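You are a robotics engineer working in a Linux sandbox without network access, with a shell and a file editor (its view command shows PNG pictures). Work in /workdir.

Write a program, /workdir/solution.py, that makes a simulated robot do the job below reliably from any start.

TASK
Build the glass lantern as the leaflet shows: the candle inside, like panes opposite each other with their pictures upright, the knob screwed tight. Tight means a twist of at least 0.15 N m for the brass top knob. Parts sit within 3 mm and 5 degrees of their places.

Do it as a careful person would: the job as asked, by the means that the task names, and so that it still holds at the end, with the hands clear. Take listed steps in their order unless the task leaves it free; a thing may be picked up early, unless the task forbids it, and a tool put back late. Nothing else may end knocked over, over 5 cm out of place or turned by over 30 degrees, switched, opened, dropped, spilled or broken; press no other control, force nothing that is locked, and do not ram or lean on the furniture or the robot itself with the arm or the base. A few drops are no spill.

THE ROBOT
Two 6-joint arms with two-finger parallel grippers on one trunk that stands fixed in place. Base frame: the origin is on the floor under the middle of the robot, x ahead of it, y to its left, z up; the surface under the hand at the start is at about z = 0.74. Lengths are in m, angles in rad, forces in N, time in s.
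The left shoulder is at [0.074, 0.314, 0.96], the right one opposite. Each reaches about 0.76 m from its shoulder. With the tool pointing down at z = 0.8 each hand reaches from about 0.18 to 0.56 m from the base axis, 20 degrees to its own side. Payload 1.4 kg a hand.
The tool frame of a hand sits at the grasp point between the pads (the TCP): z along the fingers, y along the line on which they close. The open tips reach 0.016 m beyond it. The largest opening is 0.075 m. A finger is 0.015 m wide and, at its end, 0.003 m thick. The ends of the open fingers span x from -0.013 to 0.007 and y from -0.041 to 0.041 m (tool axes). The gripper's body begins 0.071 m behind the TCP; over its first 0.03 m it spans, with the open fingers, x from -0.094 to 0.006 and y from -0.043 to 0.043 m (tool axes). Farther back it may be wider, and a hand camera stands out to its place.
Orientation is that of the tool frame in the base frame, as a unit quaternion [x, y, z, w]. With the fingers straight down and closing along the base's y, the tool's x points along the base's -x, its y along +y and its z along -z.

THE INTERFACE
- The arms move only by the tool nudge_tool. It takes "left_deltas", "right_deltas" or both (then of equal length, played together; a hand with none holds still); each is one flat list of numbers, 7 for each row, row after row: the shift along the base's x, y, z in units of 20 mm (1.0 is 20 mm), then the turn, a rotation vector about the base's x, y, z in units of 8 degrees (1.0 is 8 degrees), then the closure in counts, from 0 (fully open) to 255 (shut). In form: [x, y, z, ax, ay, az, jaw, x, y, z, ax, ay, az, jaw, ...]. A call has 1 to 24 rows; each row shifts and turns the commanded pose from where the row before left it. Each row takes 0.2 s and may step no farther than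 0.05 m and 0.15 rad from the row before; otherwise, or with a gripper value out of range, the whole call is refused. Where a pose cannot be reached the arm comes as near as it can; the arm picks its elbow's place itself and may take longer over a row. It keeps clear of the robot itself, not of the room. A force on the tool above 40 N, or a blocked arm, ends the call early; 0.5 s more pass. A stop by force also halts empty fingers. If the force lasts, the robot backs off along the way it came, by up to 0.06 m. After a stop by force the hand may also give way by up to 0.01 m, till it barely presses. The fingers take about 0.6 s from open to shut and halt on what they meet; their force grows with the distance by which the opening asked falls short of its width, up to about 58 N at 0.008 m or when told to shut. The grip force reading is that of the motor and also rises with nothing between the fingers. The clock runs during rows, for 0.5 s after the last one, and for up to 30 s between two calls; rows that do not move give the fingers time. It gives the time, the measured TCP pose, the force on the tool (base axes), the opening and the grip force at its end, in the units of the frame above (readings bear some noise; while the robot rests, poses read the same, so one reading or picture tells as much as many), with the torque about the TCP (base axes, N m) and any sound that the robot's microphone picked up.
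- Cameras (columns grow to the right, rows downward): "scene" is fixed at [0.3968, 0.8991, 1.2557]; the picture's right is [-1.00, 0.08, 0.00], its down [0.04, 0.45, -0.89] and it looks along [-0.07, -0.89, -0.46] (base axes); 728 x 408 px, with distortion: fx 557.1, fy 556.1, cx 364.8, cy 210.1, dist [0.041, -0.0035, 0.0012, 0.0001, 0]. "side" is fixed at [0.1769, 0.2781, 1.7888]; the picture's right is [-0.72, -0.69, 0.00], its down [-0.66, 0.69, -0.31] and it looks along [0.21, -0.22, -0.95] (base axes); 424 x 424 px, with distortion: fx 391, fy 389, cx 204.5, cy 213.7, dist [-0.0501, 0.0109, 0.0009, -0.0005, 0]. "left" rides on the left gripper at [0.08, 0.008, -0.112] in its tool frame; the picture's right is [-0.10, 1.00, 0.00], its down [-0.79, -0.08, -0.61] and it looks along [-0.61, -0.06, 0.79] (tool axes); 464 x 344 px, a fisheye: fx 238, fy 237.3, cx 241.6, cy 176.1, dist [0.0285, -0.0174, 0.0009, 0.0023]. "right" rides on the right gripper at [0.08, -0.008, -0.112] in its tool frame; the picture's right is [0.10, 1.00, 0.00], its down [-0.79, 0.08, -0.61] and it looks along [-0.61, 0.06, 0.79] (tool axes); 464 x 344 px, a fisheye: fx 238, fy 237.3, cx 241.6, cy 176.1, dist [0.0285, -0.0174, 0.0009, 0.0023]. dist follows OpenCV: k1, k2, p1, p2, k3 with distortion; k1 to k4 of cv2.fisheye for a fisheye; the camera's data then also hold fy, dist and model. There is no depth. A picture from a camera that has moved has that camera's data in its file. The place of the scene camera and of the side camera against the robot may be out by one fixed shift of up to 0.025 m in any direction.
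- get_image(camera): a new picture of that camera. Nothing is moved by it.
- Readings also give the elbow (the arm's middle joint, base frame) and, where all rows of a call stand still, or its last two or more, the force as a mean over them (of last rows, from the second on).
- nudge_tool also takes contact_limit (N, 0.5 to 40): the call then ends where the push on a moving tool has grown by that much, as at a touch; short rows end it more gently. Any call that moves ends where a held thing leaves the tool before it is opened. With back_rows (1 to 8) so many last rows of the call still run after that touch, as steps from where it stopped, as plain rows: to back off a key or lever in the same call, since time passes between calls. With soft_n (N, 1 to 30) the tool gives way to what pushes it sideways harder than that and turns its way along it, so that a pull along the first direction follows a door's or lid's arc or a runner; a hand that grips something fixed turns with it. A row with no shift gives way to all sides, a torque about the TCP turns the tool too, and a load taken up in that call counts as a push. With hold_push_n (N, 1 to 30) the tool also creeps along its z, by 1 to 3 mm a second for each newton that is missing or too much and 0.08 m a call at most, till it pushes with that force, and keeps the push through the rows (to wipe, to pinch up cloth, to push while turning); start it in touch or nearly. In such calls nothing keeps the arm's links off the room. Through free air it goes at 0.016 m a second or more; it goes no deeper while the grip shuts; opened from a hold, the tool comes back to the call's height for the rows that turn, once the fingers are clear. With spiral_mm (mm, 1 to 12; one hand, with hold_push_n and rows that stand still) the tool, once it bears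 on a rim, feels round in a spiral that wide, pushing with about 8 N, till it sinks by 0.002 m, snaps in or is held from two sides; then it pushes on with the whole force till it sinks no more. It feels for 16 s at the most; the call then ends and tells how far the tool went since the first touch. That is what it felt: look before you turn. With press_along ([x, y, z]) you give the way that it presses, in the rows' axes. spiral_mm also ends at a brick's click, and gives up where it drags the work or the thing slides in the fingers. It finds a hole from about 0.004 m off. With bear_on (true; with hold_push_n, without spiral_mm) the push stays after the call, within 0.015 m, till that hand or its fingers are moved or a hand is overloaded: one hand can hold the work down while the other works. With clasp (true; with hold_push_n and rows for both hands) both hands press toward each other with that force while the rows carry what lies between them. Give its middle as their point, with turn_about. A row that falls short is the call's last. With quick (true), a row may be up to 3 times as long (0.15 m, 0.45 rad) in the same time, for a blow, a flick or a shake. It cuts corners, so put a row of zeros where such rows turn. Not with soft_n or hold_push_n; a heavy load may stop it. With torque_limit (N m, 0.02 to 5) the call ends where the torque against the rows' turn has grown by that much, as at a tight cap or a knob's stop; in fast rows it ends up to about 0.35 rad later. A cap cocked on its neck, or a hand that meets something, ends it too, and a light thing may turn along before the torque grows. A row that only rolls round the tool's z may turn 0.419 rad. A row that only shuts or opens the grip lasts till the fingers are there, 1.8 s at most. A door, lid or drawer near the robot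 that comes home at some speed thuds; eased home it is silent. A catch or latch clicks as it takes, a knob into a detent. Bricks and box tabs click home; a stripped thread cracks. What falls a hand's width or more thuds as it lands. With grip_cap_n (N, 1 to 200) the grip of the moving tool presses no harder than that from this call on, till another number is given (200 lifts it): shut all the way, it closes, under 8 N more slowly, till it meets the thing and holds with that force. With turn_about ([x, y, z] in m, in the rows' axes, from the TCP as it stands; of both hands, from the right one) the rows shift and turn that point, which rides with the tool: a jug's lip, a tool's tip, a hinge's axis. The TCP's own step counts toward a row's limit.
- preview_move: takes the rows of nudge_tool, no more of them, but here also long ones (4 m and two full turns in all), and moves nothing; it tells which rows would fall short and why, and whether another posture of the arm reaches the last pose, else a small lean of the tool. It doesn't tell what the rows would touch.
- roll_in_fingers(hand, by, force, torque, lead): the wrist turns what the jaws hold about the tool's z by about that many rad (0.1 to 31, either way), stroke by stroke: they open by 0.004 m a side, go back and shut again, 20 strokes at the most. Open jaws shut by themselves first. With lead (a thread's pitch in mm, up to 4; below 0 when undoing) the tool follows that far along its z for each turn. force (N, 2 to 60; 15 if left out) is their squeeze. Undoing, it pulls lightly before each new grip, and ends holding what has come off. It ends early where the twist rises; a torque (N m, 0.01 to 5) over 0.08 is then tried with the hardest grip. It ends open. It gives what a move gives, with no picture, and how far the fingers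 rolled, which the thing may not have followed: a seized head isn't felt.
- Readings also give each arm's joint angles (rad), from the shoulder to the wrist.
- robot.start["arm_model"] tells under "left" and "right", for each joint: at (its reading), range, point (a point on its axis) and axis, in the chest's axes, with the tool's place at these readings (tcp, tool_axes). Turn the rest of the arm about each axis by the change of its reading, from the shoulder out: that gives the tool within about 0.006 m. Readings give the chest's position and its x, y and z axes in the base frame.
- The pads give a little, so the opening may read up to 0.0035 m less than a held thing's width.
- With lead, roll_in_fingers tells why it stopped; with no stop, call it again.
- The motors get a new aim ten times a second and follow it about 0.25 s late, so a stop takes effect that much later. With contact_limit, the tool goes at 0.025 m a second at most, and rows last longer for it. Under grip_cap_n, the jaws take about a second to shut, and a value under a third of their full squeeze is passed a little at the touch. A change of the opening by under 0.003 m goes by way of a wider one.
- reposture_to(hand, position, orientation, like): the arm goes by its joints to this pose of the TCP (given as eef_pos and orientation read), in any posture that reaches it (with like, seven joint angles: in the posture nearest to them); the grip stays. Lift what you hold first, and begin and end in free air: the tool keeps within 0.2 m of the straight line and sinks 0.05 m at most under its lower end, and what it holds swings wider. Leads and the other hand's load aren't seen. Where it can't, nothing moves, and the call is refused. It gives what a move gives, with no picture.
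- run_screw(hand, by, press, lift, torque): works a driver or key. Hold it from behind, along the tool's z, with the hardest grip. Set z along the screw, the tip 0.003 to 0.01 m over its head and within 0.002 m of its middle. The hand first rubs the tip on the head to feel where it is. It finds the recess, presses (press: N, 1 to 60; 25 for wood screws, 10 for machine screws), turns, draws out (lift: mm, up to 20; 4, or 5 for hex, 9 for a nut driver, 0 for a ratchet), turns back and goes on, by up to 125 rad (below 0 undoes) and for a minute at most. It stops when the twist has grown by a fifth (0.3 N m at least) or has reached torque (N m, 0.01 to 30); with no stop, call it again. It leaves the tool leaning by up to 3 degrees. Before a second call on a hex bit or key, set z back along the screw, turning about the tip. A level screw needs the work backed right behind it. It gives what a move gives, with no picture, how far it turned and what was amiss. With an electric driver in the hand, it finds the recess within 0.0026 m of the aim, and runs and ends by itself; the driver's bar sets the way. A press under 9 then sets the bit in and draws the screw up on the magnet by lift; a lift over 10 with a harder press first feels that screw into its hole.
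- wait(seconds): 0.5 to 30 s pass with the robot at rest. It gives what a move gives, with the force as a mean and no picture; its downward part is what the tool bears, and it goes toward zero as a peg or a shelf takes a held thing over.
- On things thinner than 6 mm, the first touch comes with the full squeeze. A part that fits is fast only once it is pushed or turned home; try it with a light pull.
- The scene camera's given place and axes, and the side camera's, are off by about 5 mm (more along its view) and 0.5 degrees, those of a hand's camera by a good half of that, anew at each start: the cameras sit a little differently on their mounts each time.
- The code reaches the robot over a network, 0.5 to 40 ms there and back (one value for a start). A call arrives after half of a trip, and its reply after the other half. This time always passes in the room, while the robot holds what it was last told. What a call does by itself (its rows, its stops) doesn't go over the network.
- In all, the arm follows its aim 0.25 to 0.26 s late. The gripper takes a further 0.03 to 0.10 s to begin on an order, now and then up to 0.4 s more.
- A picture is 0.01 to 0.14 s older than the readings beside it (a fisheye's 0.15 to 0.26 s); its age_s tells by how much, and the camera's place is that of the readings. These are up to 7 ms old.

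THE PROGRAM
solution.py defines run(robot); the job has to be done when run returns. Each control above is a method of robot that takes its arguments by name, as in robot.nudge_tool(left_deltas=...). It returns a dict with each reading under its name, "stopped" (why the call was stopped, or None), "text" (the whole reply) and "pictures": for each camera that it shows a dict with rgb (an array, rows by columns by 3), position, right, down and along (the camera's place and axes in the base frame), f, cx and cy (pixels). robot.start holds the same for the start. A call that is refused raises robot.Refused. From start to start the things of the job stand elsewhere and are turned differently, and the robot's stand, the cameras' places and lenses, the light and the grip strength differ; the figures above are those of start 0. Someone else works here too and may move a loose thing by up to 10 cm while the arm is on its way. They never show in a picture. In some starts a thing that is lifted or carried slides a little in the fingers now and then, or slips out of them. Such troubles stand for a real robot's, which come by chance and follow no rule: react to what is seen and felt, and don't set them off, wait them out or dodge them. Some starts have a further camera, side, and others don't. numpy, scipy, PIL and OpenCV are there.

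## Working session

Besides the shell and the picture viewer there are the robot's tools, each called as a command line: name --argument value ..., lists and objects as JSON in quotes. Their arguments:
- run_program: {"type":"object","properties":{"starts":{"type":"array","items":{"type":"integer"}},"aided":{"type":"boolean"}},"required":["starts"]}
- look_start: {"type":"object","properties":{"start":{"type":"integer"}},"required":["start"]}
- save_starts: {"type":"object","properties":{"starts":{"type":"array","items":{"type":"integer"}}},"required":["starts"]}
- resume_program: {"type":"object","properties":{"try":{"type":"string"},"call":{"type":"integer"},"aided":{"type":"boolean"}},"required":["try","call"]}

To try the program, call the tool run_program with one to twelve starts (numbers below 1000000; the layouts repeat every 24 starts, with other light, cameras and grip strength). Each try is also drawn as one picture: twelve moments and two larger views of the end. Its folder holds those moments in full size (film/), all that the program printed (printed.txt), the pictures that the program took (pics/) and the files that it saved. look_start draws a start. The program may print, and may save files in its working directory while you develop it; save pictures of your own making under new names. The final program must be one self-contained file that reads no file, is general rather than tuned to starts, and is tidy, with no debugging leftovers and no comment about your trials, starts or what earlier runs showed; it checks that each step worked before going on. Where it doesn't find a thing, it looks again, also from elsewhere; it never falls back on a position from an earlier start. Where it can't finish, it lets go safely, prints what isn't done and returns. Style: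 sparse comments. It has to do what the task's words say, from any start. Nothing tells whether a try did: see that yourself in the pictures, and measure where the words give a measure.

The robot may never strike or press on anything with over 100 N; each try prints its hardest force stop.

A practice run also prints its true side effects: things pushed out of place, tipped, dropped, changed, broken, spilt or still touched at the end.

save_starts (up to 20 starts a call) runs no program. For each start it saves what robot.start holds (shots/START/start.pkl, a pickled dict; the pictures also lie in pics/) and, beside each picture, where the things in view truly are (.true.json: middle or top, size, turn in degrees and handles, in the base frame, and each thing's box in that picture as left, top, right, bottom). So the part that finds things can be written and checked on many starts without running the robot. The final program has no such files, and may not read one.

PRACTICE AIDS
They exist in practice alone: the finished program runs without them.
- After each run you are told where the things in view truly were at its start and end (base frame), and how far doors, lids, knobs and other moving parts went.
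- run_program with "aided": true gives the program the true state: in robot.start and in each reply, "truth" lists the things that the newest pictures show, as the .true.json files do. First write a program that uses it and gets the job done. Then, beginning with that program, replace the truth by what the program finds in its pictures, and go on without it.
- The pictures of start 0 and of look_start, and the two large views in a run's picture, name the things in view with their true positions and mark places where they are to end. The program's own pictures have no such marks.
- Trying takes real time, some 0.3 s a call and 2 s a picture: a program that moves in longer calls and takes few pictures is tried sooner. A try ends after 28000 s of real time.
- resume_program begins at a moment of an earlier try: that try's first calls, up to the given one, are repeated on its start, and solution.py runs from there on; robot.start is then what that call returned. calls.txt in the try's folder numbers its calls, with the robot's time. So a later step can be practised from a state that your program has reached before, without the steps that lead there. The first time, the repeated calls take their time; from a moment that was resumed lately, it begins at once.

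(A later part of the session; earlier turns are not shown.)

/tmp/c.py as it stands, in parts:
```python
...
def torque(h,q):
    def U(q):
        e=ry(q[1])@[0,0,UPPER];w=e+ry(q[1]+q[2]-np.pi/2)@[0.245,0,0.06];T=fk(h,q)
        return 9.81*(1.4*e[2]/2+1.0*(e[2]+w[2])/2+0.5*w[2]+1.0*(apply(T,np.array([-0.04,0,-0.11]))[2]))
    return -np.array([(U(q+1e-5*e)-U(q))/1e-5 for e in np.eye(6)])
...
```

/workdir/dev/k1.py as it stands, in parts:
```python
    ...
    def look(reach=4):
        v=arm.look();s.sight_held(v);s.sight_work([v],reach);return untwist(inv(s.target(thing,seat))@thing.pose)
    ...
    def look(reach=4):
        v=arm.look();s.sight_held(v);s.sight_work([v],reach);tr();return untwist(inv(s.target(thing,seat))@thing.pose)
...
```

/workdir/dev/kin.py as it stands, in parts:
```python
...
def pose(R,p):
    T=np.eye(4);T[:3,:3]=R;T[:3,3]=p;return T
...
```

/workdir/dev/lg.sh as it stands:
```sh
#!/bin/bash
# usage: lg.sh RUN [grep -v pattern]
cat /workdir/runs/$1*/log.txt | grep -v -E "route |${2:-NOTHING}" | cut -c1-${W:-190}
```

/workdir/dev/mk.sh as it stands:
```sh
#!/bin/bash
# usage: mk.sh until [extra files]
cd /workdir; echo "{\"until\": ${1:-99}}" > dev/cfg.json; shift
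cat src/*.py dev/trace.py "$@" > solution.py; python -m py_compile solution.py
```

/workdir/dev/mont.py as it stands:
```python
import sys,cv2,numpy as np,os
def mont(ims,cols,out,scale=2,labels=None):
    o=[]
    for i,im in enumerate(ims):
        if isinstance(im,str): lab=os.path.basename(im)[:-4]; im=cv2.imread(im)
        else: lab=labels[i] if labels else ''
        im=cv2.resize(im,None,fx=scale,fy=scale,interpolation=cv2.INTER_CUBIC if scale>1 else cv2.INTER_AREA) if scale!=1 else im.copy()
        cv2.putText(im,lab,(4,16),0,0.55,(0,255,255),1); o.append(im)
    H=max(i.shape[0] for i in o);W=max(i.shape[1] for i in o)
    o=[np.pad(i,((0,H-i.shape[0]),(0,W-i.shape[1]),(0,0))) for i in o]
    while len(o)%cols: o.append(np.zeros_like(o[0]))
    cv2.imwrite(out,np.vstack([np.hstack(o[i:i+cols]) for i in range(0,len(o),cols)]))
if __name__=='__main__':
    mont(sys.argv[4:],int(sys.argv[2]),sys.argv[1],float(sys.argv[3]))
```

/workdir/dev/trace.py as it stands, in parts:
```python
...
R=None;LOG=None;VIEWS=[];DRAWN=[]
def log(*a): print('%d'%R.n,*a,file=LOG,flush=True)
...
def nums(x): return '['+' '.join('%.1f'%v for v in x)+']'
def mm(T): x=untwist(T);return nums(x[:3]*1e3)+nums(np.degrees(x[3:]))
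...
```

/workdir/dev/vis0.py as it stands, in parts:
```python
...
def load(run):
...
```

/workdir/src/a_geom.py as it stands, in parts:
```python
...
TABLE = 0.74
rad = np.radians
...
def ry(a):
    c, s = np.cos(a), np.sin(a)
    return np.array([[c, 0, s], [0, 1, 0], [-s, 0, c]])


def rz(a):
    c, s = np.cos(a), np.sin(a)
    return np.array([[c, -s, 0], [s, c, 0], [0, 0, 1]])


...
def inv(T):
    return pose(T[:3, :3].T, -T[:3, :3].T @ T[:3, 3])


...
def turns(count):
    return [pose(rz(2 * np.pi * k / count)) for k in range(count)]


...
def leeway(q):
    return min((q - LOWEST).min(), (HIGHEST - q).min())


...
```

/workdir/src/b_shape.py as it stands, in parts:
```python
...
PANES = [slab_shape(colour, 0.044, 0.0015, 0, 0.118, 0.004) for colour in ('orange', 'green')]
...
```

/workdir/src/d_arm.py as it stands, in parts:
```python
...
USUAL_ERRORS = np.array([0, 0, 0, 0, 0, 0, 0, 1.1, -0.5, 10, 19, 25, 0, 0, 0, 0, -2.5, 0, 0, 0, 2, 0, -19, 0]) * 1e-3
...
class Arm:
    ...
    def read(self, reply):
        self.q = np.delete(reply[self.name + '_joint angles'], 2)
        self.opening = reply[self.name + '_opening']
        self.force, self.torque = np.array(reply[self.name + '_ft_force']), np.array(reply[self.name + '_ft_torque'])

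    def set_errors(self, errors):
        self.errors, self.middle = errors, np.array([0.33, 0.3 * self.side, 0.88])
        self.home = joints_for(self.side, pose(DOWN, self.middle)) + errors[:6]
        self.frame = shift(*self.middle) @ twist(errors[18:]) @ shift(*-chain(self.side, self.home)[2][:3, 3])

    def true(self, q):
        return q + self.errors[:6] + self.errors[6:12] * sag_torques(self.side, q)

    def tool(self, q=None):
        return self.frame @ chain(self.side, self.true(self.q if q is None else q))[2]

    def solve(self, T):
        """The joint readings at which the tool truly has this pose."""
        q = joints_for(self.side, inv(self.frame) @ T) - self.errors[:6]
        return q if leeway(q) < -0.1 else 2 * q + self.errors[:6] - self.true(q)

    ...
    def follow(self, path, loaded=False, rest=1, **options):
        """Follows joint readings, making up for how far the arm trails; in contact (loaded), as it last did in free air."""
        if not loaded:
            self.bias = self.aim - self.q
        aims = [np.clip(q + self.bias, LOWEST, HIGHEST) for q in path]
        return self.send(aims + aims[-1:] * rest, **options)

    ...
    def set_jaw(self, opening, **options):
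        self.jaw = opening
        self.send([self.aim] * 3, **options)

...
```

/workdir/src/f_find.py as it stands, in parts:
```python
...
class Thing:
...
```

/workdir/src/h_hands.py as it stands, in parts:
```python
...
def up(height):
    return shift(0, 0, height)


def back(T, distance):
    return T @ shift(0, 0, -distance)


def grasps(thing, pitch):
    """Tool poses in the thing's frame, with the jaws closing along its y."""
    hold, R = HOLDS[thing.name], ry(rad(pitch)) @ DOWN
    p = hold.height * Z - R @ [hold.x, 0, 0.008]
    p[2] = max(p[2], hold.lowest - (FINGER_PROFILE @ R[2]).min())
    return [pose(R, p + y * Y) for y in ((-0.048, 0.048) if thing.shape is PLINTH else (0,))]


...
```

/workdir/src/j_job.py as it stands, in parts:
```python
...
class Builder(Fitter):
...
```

```bash
cd /workdir; W=220 dev/lg.sh 017 "work" | tail -80
```

```text
586     slide [0.8 0.2 6.5][0.2 -0.4 -0.1] aim z 4.0 F [ 0.2 -1.2  0.7]
587    truth [([0.323, 0.121, 0.753], 0, 120.0), ([0.323, 0.122, 0.915], 0, -60.0), ([0.323, 0.122, 0.954], 0, -12.0)]
587 span -2.200000000000008 1.8999999999999773
588   turn True T [5.0 -9.0 4.0] F [2.9 -1.5 0.9] off [0.9 0.8 0.9][-0.0 -0.1 -0.4] lag6 0.001
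589   turn True T [-1.0 -16.0 6.0] F [-0.2 1.7 -0.2] off [0.7 1.6 0.9][0.2 -0.2 -0.3] lag6 0.003
590   turn True T [-1.0 -7.0 5.0] F [0.8 -0.6 -1.5] off [1.3 0.9 0.3][0.3 -0.3 -0.0] lag6 0.007
595   knob h 6.0 m0.55 [-0.2 0.1 6.0][0.1 -0.1 -0.0]
595    truth [([0.323, 0.121, 0.753], 0, 120.0), ([0.323, 0.121, 0.915], 0, -60.0), ([0.323, 0.121, 0.954], 0, -121.0)]
597   turn True T [4.0 8.0 3.0] F [0.3 -1.4 0.5] off [2.1 0.4 -0.2][0.2 -0.5 -0.8] lag6 -0.014
598   turn True T [0.0 -10.0 3.0] F [-1.0 0.9 0.0] off [0.3 0.1 0.2][0.1 -0.7 -0.7] lag6 -0.004
599   turn True T [10.0 10.0 2.0] F [2.7 -1.1 0.9] off [-0.2 -1.1 -0.0][-0.2 -0.4 -0.4] lag6 0.001
603   knob h 5.2 m0.60 [-0.3 0.2 5.2][0.1 -0.0 -0.0]
603    truth [([0.323, 0.121, 0.753], 0, 120.0), ([0.323, 0.121, 0.915], 0, -60.0), ([0.323, 0.121, 0.953], 0, 5.0)]
605   turn True T [23.0 1.0 8.0] F [-0.3 0.6 1.8] off [1.2 1.2 0.4][0.3 -0.5 -1.2] lag6 -0.017
606   turn True T [-6.0 -4.0 5.0] F [-0.3 -0.2 0.0] off [0.1 -0.3 0.3][-0.2 -0.7 -0.6] lag6 -0.005
607   turn True T [9.0 8.0 7.0] F [0.6 -1.7 1.0] off [0.4 -1.0 0.3][-0.2 -0.5 -0.6] lag6 -0.001
611   knob h 4.8 m0.60 [-0.0 0.1 4.8][0.0 -0.2 0.0]
611    truth [([0.323, 0.121, 0.753], 0, 120.0), ([0.323, 0.121, 0.915], 0, -60.0), ([0.323, 0.121, 0.952], 0, 131.0)]
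614   turn True T [13.0 -1.0 8.0] F [2.7 -1.5 0.1] off [0.5 1.2 1.5][0.5 -0.5 -0.9] lag6 -0.014
615   turn True T [-7.0 9.0 4.0] F [2.3 -1.1 0.8] off [0.2 -0.8 1.4][-0.1 -0.9 -0.8] lag6 -0.013
616   turn True T [7.0 16.0 6.0] F [3.3 -1.9 1.6] off [-0.2 -0.6 0.8][-0.6 -0.0 -0.3] lag6 -0.005
621   knob h 4.4 m0.58 [0.1 -0.2 4.4][0.0 0.1 -0.0]
621    truth [([0.323, 0.121, 0.753], 0, 120.0), ([0.323, 0.121, 0.915], 0, -60.0), ([0.323, 0.121, 0.952], 0, -103.0)]
624   turn True T [8.0 6.0 4.0] F [0.1 -0.8 0.2] off [1.0 1.7 -0.3][0.2 -0.1 -0.4] lag6 -0.019
625   turn True T [-1.0 -8.0 5.0] F [-2.2 2.1 0.0] off [0.4 0.3 -0.1][0.2 -0.7 -0.3] lag6 -0.015
626   turn True T [0.0 9.0 6.0] F [-1.5 1.5 1.3] off [-0.4 -0.4 -0.2][0.0 -0.8 0.1] lag6 -0.007
631   knob h 3.6 m0.55 [-0.2 -0.1 3.6][-0.0 0.0 0.0]
631    truth [([0.323, 0.121, 0.753], 0, 120.0), ([0.323, 0.121, 0.915], 0, -61.0), ([0.323, 0.121, 0.951], 0, 24.0)]
633   turn True T [19.0 7.0 5.0] F [0.9 0.0 1.5] off [1.8 1.7 -0.7][0.7 -0.8 -0.6] lag6 -0.018
634   turn True T [5.0 6.0 8.0] F [-1.9 1.3 0.5] off [0.7 -0.3 0.2][0.1 -1.4 -0.4] lag6 -0.009
635   turn True T [14.0 6.0 3.0] F [-1.0 0.6 0.3] off [0.3 -2.4 -0.3][-0.5 -0.6 -0.5] lag6 -0.009
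640   knob h 3.2 m0.57 [-0.1 -0.1 3.2][-0.1 0.0 0.0]
640    truth [([0.323, 0.121, 0.753], 0, 120.0), ([0.323, 0.121, 0.915], 0, -61.0), ([0.323, 0.121, 0.95], 0, 149.0)]
642   turn True T [26.0 -1.0 5.0] F [-0.5 0.2 1.3] off [1.8 2.1 -0.4][0.7 -0.5 -0.8] lag6 -0.016
643   turn True T [0.0 16.0 2.0] F [1.6 -0.2 2.1] off [1.6 -0.8 0.0][0.0 -1.3 -0.8] lag6 -0.011
644   turn True T [16.0 15.0 4.0] F [2.4 -0.6 1.5] off [-0.2 -0.9 -0.8][-0.5 -0.4 -0.5] lag6 -0.011
648   knob h 2.4 m0.61 [0.1 -0.1 2.4][-0.0 -0.1 -0.0]
648    truth [([0.323, 0.121, 0.753], 0, 120.0), ([0.323, 0.121, 0.915], 0, -61.0), ([0.323, 0.121, 0.95], 0, -84.0)]
651   turn True T [13.0 -4.0 4.0] F [-2.5 1.0 -0.3] off [0.8 1.1 -0.2][0.6 -0.7 -0.8] lag6 -0.015
652   turn True T [-3.0 0.0 2.0] F [1.0 0.4 1.0] off [0.3 0.5 0.7][0.2 -1.2 -0.8] lag6 -0.009
653   turn True T [13.0 6.0 5.0] F [0.0 -0.2 0.6] off [0.7 -1.1 -0.2][-0.6 -0.4 -0.7] lag6 -0.010
660   knob h 1.7 m0.53 [-0.1 0.0 1.7][-0.0 -0.0 0.0]
660    truth [([0.323, 0.121, 0.753], 0, 120.0), ([0.323, 0.121, 0.915], 0, -61.0), ([0.323, 0.121, 0.949], 0, 42.0)]
665   turn True T [14.0 3.0 9.0] F [3.0 -2.1 1.8] off [0.4 2.9 0.0][0.4 -0.3 -0.6] lag6 -0.020
666   turn True T [7.0 -11.0 9.0] F [1.3 -1.6 1.0] off [1.8 1.0 0.6][0.2 -1.0 -0.4] lag6 -0.012
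667   turn True T [6.0 2.0 3.0] F [-0.9 1.2 -0.2] off [1.3 -1.2 0.1][-0.2 -1.1 -0.2] lag6 -0.005
671   knob h 0.6 m0.61 [-0.3 0.2 0.6][-0.2 -0.0 0.0]
671    truth [([0.323, 0.121, 0.753], 0, 120.0), ([0.323, 0.121, 0.915], 0, -61.0), ([0.323, 0.121, 0.948], 0, 168.0)]
674   turn True T [9.0 -1.0 4.0] F [-1.5 0.9 0.3] off [1.6 2.1 0.6][0.8 -0.5 -0.5] lag6 -0.020
675   turn True T [5.0 14.0 5.0] F [2.4 -0.4 2.0] off [0.7 0.6 0.5][0.1 -1.2 -0.6] lag6 -0.018
676   !! nudge_tool stopped in row 10 (left hand): the torque grew by the amount asked; the commanded pose is now the measured one | left joints allow a turn about the tool's z of: [0.698, -3.491] stopped in row 10 (left
676   turn False T [3.0 5.0 2.0] F [0.5 0.1 -0.3] off [0.6 -1.8 0.9][-0.8 -1.6 -40.5] lag6 0.000
677    truth [([0.323, 0.121, 0.753], 0, 120.0), ([0.322, 0.122, 0.915], 0, -61.0), ([0.322, 0.122, 0.948], 0, -26.0)]
677 STEP 15 done; resume at call 676 clock 1044 cpu 2
```

```bash
cd /workdir; cat >> dev/k1.py <<'E'
def knob_test3(s):
    arm,seat,thing=s.karm,s.kseat,s.knob
    def tr(): arm.look();log('   truth',[(x['centre'][:2],x['yaw']) for x in R.truth if x['name'] in('brass top knob','lantern roof','lantern plinth')])
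    arm.set_jaw(0,grip_cap_n=50);arm.set_jaw(0);T=arm.tool();arm.bias=arm.aim-arm.q;q0=arm.q;tr()
    for k in range(1,16):
        ok=arm.follow([arm.solve(T@pose(rz(.025*k)))],loaded=True,rest=3)
        log('  turn',k,ok,'T',nums(arm.torque*100),'F',nums(arm.force),'off',mm(inv(T)@arm.tool()),'lag6 %.3f'%(arm.aim-arm.q)[5],'grip',R.last['left_finger_force'])
        if k%3==0: tr()
        if abs(arm.torque[2])>.5: break
_soj2=Builder.steps_of_job
Builder.steps_of_job=lambda s:_soj2(s)+[lambda:knob_test3(s)]
E
dev/mk.sh 17 dev/k1.py
```

```text
(no output)
```

resume_program --try "017_start32" --call 676 --aided true

```text
start 32: the program ran to its end; ended at 1066 s after 23 calls; force stops 0; side effects: lantern knob is still touched; picture: runs/018_start32/film.png
truly, at the start (base frame, m): lantern plinth middle [0.409, 0.143, 0.753], turned 132.0 degrees; grooved post middle [0.304, 0.343, 0.818], turned -86.0 degrees; grooved post middle [0.368, 0.347, 0.818], turned -86.0 degrees; grooved post middle [0.432, 0.351, 0.818], turned -86.0 degrees; grooved post middle [0.496, 0.355, 0.818], turned -86.0 degrees; sand dollar pane middle [0.363, 0.467, 0.805], turned -86.0 degrees; starfish pane middle [0.3, 0.463, 0.805], turned -86.0 degrees; starfish pane middle [0.427, 0.471, 0.805], turned -86.0 degrees; sand dollar pane middle [0.491, 0.475, 0.805], turned -86.0 degrees; brass candle cup middle [0.233, 0.22, 0.752], turned 40.0 degrees; stub candle middle [0.236, 0.051, 0.758], turned 133.0 degrees; lantern roof middle [0.502, -0.039, 0.778], turned -93.0 degrees; copper cowl middle [0.486, -0.286, 0.76], turned 165.0 degrees; brass top knob middle [0.232, -0.14, 0.754], turned -42.0 degrees; pane board middle [0.395, 0.429, 0.749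], turned -86.0 degrees; roof board middle [0.404, -0.18, 0.746], turned -90.0 degrees
truly, at the end (base frame, m): lantern plinth middle [0.323, 0.121, 0.753], turned 120.0 degrees; grooved post middle [0.343, 0.189, 0.826], turned -152.0 degrees; grooved post middle [0.255, 0.142, 0.826], turned -152.0 degrees; grooved post middle [0.302, 0.054, 0.826], turned -152.0 degrees; grooved post middle [0.39, 0.101, 0.826], turned -152.0 degrees; sand dollar pane middle [0.279, 0.098, 0.825], turned 118.0 degrees; starfish pane middle [0.346, 0.077, 0.825], turned 28.0 degrees; stub candle middle [0.322, 0.122, 0.776], turned 162.0 degrees; lantern roof middle [0.322, 0.122, 0.916], turned -63.0 degrees; copper cowl middle [0.321, 0.122, 0.927], turned -138.0 degrees; brass top knob middle [0.322, 0.122, 0.949], turned -44.0 degrees; pane board middle [0.395, 0.429, 0.749], turned -86.0 degrees; roof board middle [0.404, -0.18, 0.746], turned -90.0 degrees; leaflet middle [0.726, 0.144, 0.873], turned -94.0 degrees
ended
```

```bash
cd /workdir; W=220 dev/lg.sh 018 "work" | tail -80
```

```text
679    truth [([0.323, 0.121], 120.0), ([0.322, 0.122], -61.0), ([0.322, 0.122], -26.0)]
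680   turn 1 True T [-1.0 4.0 6.0] F [0.4 0.6 0.6] off [-0.0 0.7 0.0][0.0 -0.0 0.9] lag6 -0.008 grip 49.7
681   turn 2 True T [0.0 0.0 12.0] F [0.7 -0.7 1.3] off [-0.5 0.7 0.0][0.1 0.0 1.8] lag6 -0.018 grip 49.8
682   turn 3 True T [4.0 12.0 15.0] F [0.6 -0.7 0.1] off [-0.4 0.2 -0.3][-0.0 0.1 2.9] lag6 -0.025 grip 50.1
683    truth [([0.323, 0.121], 120.0), ([0.322, 0.121], -62.0), ([0.322, 0.121], -29.0)]
684   turn 4 True T [7.0 15.0 16.0] F [0.9 0.2 0.8] off [-0.5 0.2 -0.5][-0.2 -0.0 4.1] lag6 -0.028 grip 50.1
685   turn 5 True T [5.0 1.0 13.0] F [0.7 -0.9 0.8] off [0.3 0.6 -0.3][0.1 0.0 5.6] lag6 -0.025 grip 50.0
686   turn 6 True T [6.0 6.0 21.0] F [-0.1 -1.9 1.2] off [-0.1 0.5 -0.2][0.0 0.0 7.1] lag6 -0.025 grip 50.2
687    truth [([0.323, 0.121], 120.0), ([0.322, 0.122], -63.0), ([0.322, 0.122], -33.0)]
688   turn 7 True T [5.0 11.0 21.0] F [0.4 0.3 0.4] off [-0.5 0.1 -0.3][-0.0 -0.0 8.1] lag6 -0.034 grip 49.2
689   turn 8 True T [3.0 10.0 27.0] F [0.5 -0.7 0.3] off [-0.7 0.1 -0.5][-0.2 -0.0 9.4] lag6 -0.037 grip 49.7
690   turn 9 True T [8.0 9.0 28.0] F [0.6 -1.3 0.8] off [-0.5 0.1 -0.4][-0.1 -0.0 11.0] lag6 -0.034 grip 50.3
691    truth [([0.323, 0.121], 120.0), ([0.322, 0.121], -63.0), ([0.322, 0.122], -37.0)]
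692   turn 10 True T [5.0 10.0 30.0] F [0.8 -0.6 1.5] off [-0.2 -0.4 -0.3][-0.0 -0.0 12.3] lag6 -0.036 grip 49.9
693   turn 11 True T [10.0 14.0 29.0] F [1.0 -2.1 0.9] off [-0.3 0.2 -0.7][-0.2 -0.0 13.6] lag6 -0.038 grip 49.7
694   turn 12 True T [7.0 9.0 34.0] F [0.8 -0.6 0.9] off [-0.2 0.1 -0.5][-0.0 -0.0 14.6] lag6 -0.045 grip 50.0
695    truth [([0.323, 0.121], 120.0), ([0.322, 0.122], -63.0), ([0.322, 0.122], -40.0)]
696   turn 13 True T [7.0 11.0 30.0] F [0.5 -0.9 0.2] off [-0.2 0.0 -0.4][-0.1 -0.0 16.3] lag6 -0.040 grip 49.5
697   turn 14 True T [6.0 7.0 36.0] F [1.1 0.1 0.3] off [-0.2 0.1 -0.7][-0.0 -0.0 17.0] lag6 -0.053 grip 50.1
698   turn 15 True T [8.0 11.0 36.0] F [0.7 -0.9 0.0] off [-0.3 0.4 -0.5][0.0 -0.0 18.5] lag6 -0.053 grip 49.7
699    truth [([0.323, 0.121], 120.0), ([0.322, 0.122], -63.0), ([0.322, 0.122], -44.0)]
699 STEP 16 done; resume at call 698 clock 1066 cpu 0
```

```bash
cd /workdir; cat dev/lib.py | head -30; cat > dev/x2.py <<'E'
import glob,json,pickle,sys
exec(''.join(open(f).read() for f in sorted(glob.glob('/workdir/src/*.py'))))
a=object.__new__(Arm);a.side=1;a.set_errors(USUAL_ERRORS)
pane=Thing('pane',PANES[0])
for s in range(24):
    T={}
    for f in glob.glob(f'/workdir/shots/{s}/pics/*.true.json'):
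        d=json.load(open(f));d=d if isinstance(d,list) else d.get('things',d)
        for x in d: T[x['name']]=x
    r=T['pane board'];rack=pose(rz(rad(r['yaw']+90)),[*r['centre'][:2],TABLE]);o=[]
    for l in (5,0,-3,-5):
        P=rack@pose(ry(rad(l))@rz(np.pi/2),[.096,.04,.006]);best=[]
        for p in range(-40,41,10):
            for S in turns(2):
                t=P@S@grasps(pane,p)[0];best.append((min(leeway(a.solve(x)) for x in(t,P@up(.02)@inv(P)@t,back(t,.04))),p))
        o.append('%5.2f@%3d'%max(best))
    print(s,np.round(rack[:2,3],3),r['yaw'],*o)
E
OMP_NUM_THREADS=1 python dev/x2.py
```

```text
import sys,glob,pickle,time
sys.path.insert(0,'/workdir/dev')
from mont import mont
for f in sorted(glob.glob('/workdir/src/*.py')): exec(compile(open(f).read(),f,'exec'))
np.set_printoptions(precision=2,suppress=True,linewidth=200)
def draw(v,items,z=2,box=None):
    im=cv2.resize(v.rgb[...,::-1],None,fx=z,fy=z,interpolation=cv2.INTER_CUBIC);allp=[np.zeros((0,2))]
    for it in items:
        sh,T=it[:2];col=it[2] if len(it)>2 else (0,255,0)
        P=apply(T,sh.contour(apply(inv(T),v.eye))[0]);uv=v.project(P[v.sees(P,it[3] if len(it)>3 else ())]);allp.append(uv)
        for p in (uv+0.5)*z-0.5: cv2.circle(im,(int(p[0]*16),int(p[1]*16)),10,col,-1,cv2.LINE_AA,4)
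    if box:
        allp=np.vstack(allp);c=(allp.mean(0)*z).astype(int) if len(allp) else np.array([box,box]);x=np.clip(c[0]-box//2,0,im.shape[1]-box);y=np.clip(c[1]-box//2,0,im.shape[0]-box);im=im[y:y+box,x:x+box]
    return im
def pics(run):
    """(hand, picture, opening, truth, tag) of a run, old or new log format"""
    L=pickle.load(open(f'/workdir/runs/{run}/log.pkl','rb'));out=[]
    if len(L[0])==2:
        last=L[0][1]
        for e in L:
            if e[0]=='move': last=e[1]
            if e[0]=='pic' and e[2] in('left','right'): out.append((e[2],e[1]['pictures'][e[2]],last[e[2]+'_opening'],e[1].get('truth'),e[3]))
        return out,L[0][1]
    last=L[0][2]
    for n,k,r in L:
        if 'left_opening' in r: last=r
        if n=='get_image' and k['camera'] in('left','right'): h=k['camera'];out.append((h,r['pictures'][h],last[h+'_opening'],r.get('truth'),''))
    return out,L[0][2]
def pfit(vs,Ts,make,p,sched=(3,2,2,1.5,1,1,1),prior=0.003,spread=(.01,)*3+(.1,)*3,T0=None):
    """shape parameters, with one pose for each group of views"""
0 [0.447 0.38 ] -93.0  0.15@ 40  0.38@ 40  0.47@-40  0.55@-30
1 [0.498 0.27 ] -90.0 -0.26@ 40 -0.26@ 40 -0.26@ 40  0.05@  0
2 [0.492 0.364] -87.0 -0.26@ 40 -0.26@ 40 -0.15@ 20  0.19@ 20
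3 [0.448 0.32 ] -90.0 -0.26@ 40  0.20@ 20  0.34@ 20  0.42@ 20
4 [0.393 0.443] -88.0  0.41@-40  0.53@-30  0.64@-30  0.66@-30
5 [0.498 0.42 ] -90.0 -0.26@ 40 -0.26@ 40  0.08@ 40  0.28@ 40
6 [0.494 0.39 ] -86.0 -0.26@ 40 -0.26@ 40 -0.26@ 40  0.14@ 30
7 [0.446 0.22 ] -92.0 -0.26@ 30  0.16@ 10  0.31@ 10  0.40@-10
8 [0.395 0.429] -86.0  0.36@ 40  0.49@-30  0.59@-30  0.64@-30
9 [0.398 0.42 ] -90.0  0.39@ 40  0.52@-30  0.63@-30  0.66@-30
10 [0.448 0.37 ] -90.0  0.00@ 40  0.28@ 30  0.41@ 30  0.49@-30
11 [0.446 0.345] -86.0 -0.26@ 40  0.19@ 20  0.34@ 20  0.42@ 20
12 [0.397 0.267] -90.0  0.16@  0  0.36@  0  0.47@  0  0.53@  0
13 [0.498 0.27 ] -90.0 -0.26@ 40 -0.26@ 40 -0.26@ 40  0.05@  0
14 [0.448 0.37 ] -90.0  0.00@ 40  0.28@ 30  0.41@ 30  0.49@-30
15 [0.394 0.422] -89.0  0.41@ 40  0.52@-30  0.63@-30  0.66@-30
16 [0.394 0.212] -85.0  0.27@ 30  0.44@ 20  0.54@-20  0.58@-10
17 [0.448 0.37 ] -90.0  0.00@ 40  0.28@ 30  0.41@ 30  0.49@-30
18 [0.447 0.397] -93.0  0.20@ 40  0.41@-40  0.49@-30  0.57@-30
19 [0.392 0.214] -90.0  0.21@ 20  0.39@ 10  0.50@ 10  0.56@-10
20 [0.393 0.321] -85.0  0.19@ 10  0.38@ 10  0.48@ 10  0.53@  0
21 [0.448 0.27 ] -90.0 -0.26@ 30  0.16@  0  0.31@  0  0.40@  0
22 [0.491 0.434] -89.0 -0.26@ 40 -0.26@ 40  0.19@ 40  0.35@ 40
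23 [0.448 0.32 ] -90.0 -0.26@ 40  0.20@ 20  0.34@ 20  0.42@ 20
```

```bash
cd /workdir; cat >> dev/k1.py <<'E'
def knob_test4(s):
    arm,seat,thing=s.karm,s.kseat,s.knob
    def tr(): arm.look();log('   truth',[(x['centre'],x['yaw']) for x in R.truth if x['name'] in('brass top knob','lantern roof','lantern plinth')])
    arm.set_jaw(.045);arm.set_jaw(.045);tr()
    arm.set_jaw(0,grip_cap_n=50);arm.set_jaw(0);T=arm.tool();arm.bias=arm.aim-arm.q;q0=arm.q;tr()
    for k in [-1,-2,-3,-4,-3,-2,-1,0,1,2,3,4,5,6,7,8]:
        ok=arm.follow([arm.solve(T@pose(rz(.02*k)))],loaded=True,rest=3)
        log('  turn',k,ok,'T',nums(arm.torque*100),'off',mm(inv(T)@arm.tool()),'lag6 %.3f'%(arm.aim-arm.q)[5],[k for k in R.last if 'mean' in k])
        if k%2==0: tr()
_soj3=Builder.steps_of_job
Builder.steps_of_job=lambda s:_soj3(s)+[lambda:knob_test4(s)]
E
dev/mk.sh 18 dev/k1.py
```

```text
(no output)
```

resume_program --try "018_start32" --call 698 --aided true

```text
start 32: the program ran to its end; ended at 1092 s after 30 calls; force stops 0; side effects: lantern knob is still touched; picture: runs/019_start32/film.png
truly, at the start (base frame, m): lantern plinth middle [0.409, 0.143, 0.753], turned 132.0 degrees; grooved post middle [0.304, 0.343, 0.818], turned -86.0 degrees; grooved post middle [0.368, 0.347, 0.818], turned -86.0 degrees; grooved post middle [0.432, 0.351, 0.818], turned -86.0 degrees; grooved post middle [0.496, 0.355, 0.818], turned -86.0 degrees; sand dollar pane middle [0.363, 0.467, 0.805], turned -86.0 degrees; starfish pane middle [0.3, 0.463, 0.805], turned -86.0 degrees; starfish pane middle [0.427, 0.471, 0.805], turned -86.0 degrees; sand dollar pane middle [0.491, 0.475, 0.805], turned -86.0 degrees; brass candle cup middle [0.233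, 0.22, 0.752], turned 40.0 degrees; stub candle middle [0.236, 0.051, 0.758], turned 133.0 degrees; lantern roof middle [0.502, -0.039, 0.778], turned -93.0 degrees; copper cowl middle [0.486, -0.286, 0.76], turned 165.0 degrees; brass top knob middle [0.232, -0.14, 0.754], turned -42.0 degrees; pane board middle [0.395, 0.429, 0.749], turned -86.0 degrees; roof board middle [0.404, -0.18, 0.746], turned -90.0 degrees
truly, at the end (base frame, m): lantern plinth middle [0.322, 0.121, 0.753], turned 119.0 degrees; grooved post middle [0.343, 0.189, 0.826], turned -153.0 degrees; grooved post middle [0.254, 0.143, 0.826], turned -153.0 degrees; grooved post middle [0.301, 0.054, 0.826], turned -153.0 degrees; grooved post middle [0.389, 0.1, 0.826], turned -152.0 degrees; sand dollar pane middle [0.278, 0.098, 0.825], turned 118.0 degrees; starfish pane middle [0.345, 0.077, 0.825], turned 28.0 degrees; stub candle middle [0.322, 0.122, 0.776], turned 162.0 degrees; lantern roof middle [0.321, 0.122, 0.916], turned -64.0 degrees; copper cowl middle [0.32, 0.122, 0.927], turned -138.0 degrees; brass top knob middle [0.321, 0.122, 0.949], turned -48.0 degrees; pane board middle [0.395, 0.429, 0.749], turned -86.0 degrees; roof board middle [0.404, -0.18, 0.746], turned -90.0 degrees; leaflet middle [0.726, 0.144, 0.873], turned -94.0 degrees
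ended
```

```bash
cd /workdir; W=220 dev/lg.sh 019 "work" | tail -80
```

```text
701    truth [([0.323, 0.121, 0.753], 120.0), ([0.323, 0.121, 0.915], -61.0), ([0.323, 0.121, 0.948], -42.0)]
704    truth [([0.323, 0.121, 0.753], 120.0), ([0.323, 0.121, 0.915], -61.0), ([0.323, 0.121, 0.948], -42.0)]
705   turn -1 True T [2.0 0.0 -5.0] off [0.3 -0.4 -0.1][0.0 0.1 -0.5] lag6 0.007 ['left_mean force', 'right_mean force']
706   turn -2 True T [4.0 4.0 -5.0] off [-0.3 -1.0 -0.1][0.0 0.1 -1.3] lag6 0.012 ['left_mean force', 'right_mean force']
707    truth [([0.323, 0.121, 0.753], 120.0), ([0.322, 0.122, 0.915], -60.0), ([0.322, 0.122, 0.948], -41.0)]
708   turn -3 True T [-1.0 0.0 -13.0] off [-0.1 -1.3 -0.6][-0.1 0.2 -2.3] lag6 0.015 ['left_mean force', 'right_mean force']
709   turn -4 True T [2.0 3.0 -18.0] off [-0.1 -1.3 -0.6][-0.2 0.2 -2.9] lag6 0.024 ['left_mean force', 'right_mean force']
710    truth [([0.323, 0.121, 0.753], 120.0), ([0.322, 0.122, 0.915], -59.0), ([0.322, 0.122, 0.948], -39.0)]
711   turn -3 True T [3.0 5.0 -10.0] off [-0.1 -1.1 -0.6][-0.2 0.2 -2.7] lag6 0.008 ['left_mean force', 'right_mean force']
712   turn -2 True T [4.0 5.0 -3.0] off [-0.1 -1.2 -0.6][-0.1 0.2 -2.2] lag6 -0.003 ['left_mean force', 'right_mean force']
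713    truth [([0.323, 0.121, 0.753], 120.0), ([0.322, 0.122, 0.915], -59.0), ([0.322, 0.122, 0.948], -40.0)]
714   turn -1 True T [-3.0 1.0 2.0] off [-0.3 -0.4 -0.6][-0.1 0.1 -1.2] lag6 -0.007 ['left_mean force', 'right_mean force']
715   turn 0 True T [-7.0 -4.0 5.0] off [-0.3 0.3 -0.6][-0.1 0.1 -0.3] lag6 -0.011 ['left_mean force', 'right_mean force']
716    truth [([0.323, 0.121, 0.753], 120.0), ([0.323, 0.121, 0.915], -61.0), ([0.323, 0.121, 0.948], -42.0)]
717   turn 1 True T [-6.0 -1.0 13.0] off [-0.3 0.5 -0.7][-0.2 0.1 0.4] lag6 -0.019 ['left_mean force', 'right_mean force']
718   turn 2 True T [5.0 12.0 14.0] off [-0.4 -0.2 -0.9][-0.3 0.1 1.2] lag6 -0.025 ['left_mean force', 'right_mean force']
719    truth [([0.323, 0.121, 0.753], 120.0), ([0.322, 0.122, 0.915], -62.0), ([0.322, 0.122, 0.948], -43.0)]
720   turn 3 True T [7.0 6.0 25.0] off [0.1 -1.0 -1.0][-0.3 0.1 1.6] lag6 -0.036 ['left_mean force', 'right_mean force']
721   turn 4 True T [9.0 12.0 33.0] off [0.1 -1.3 -0.6][-0.3 0.1 2.3] lag6 -0.045 ['left_mean force', 'right_mean force']
722    truth [([0.323, 0.121, 0.753], 119.0), ([0.322, 0.122, 0.915], -63.0), ([0.322, 0.122, 0.948], -44.0)]
723   turn 5 True T [4.0 11.0 37.0] off [0.0 -0.8 -1.1][-0.4 0.2 3.0] lag6 -0.053 ['left_mean force', 'right_mean force']
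724   turn 6 True T [6.0 10.0 38.0] off [-0.1 -0.8 -1.0][-0.4 0.2 4.3] lag6 -0.051 ['left_mean force', 'right_mean force']
725    truth [([0.323, 0.121, 0.753], 119.0), ([0.322, 0.122, 0.915], -63.0), ([0.322, 0.122, 0.948], -46.0)]
726   turn 7 True T [9.0 17.0 42.0] off [-0.6 -1.5 -1.3][-0.6 0.1 5.3] lag6 -0.054 ['left_mean force', 'right_mean force']
727   turn 8 True T [4.0 6.0 38.0] off [-0.4 -1.6 -0.9][-0.5 0.1 6.4] lag6 -0.054 ['left_mean force', 'right_mean force']
728    truth [([0.322, 0.121, 0.753], 119.0), ([0.321, 0.122, 0.916], -64.0), ([0.321, 0.122, 0.949], -48.0)]
728 STEP 17 done; resume at call 727 clock 1092 cpu 0
```

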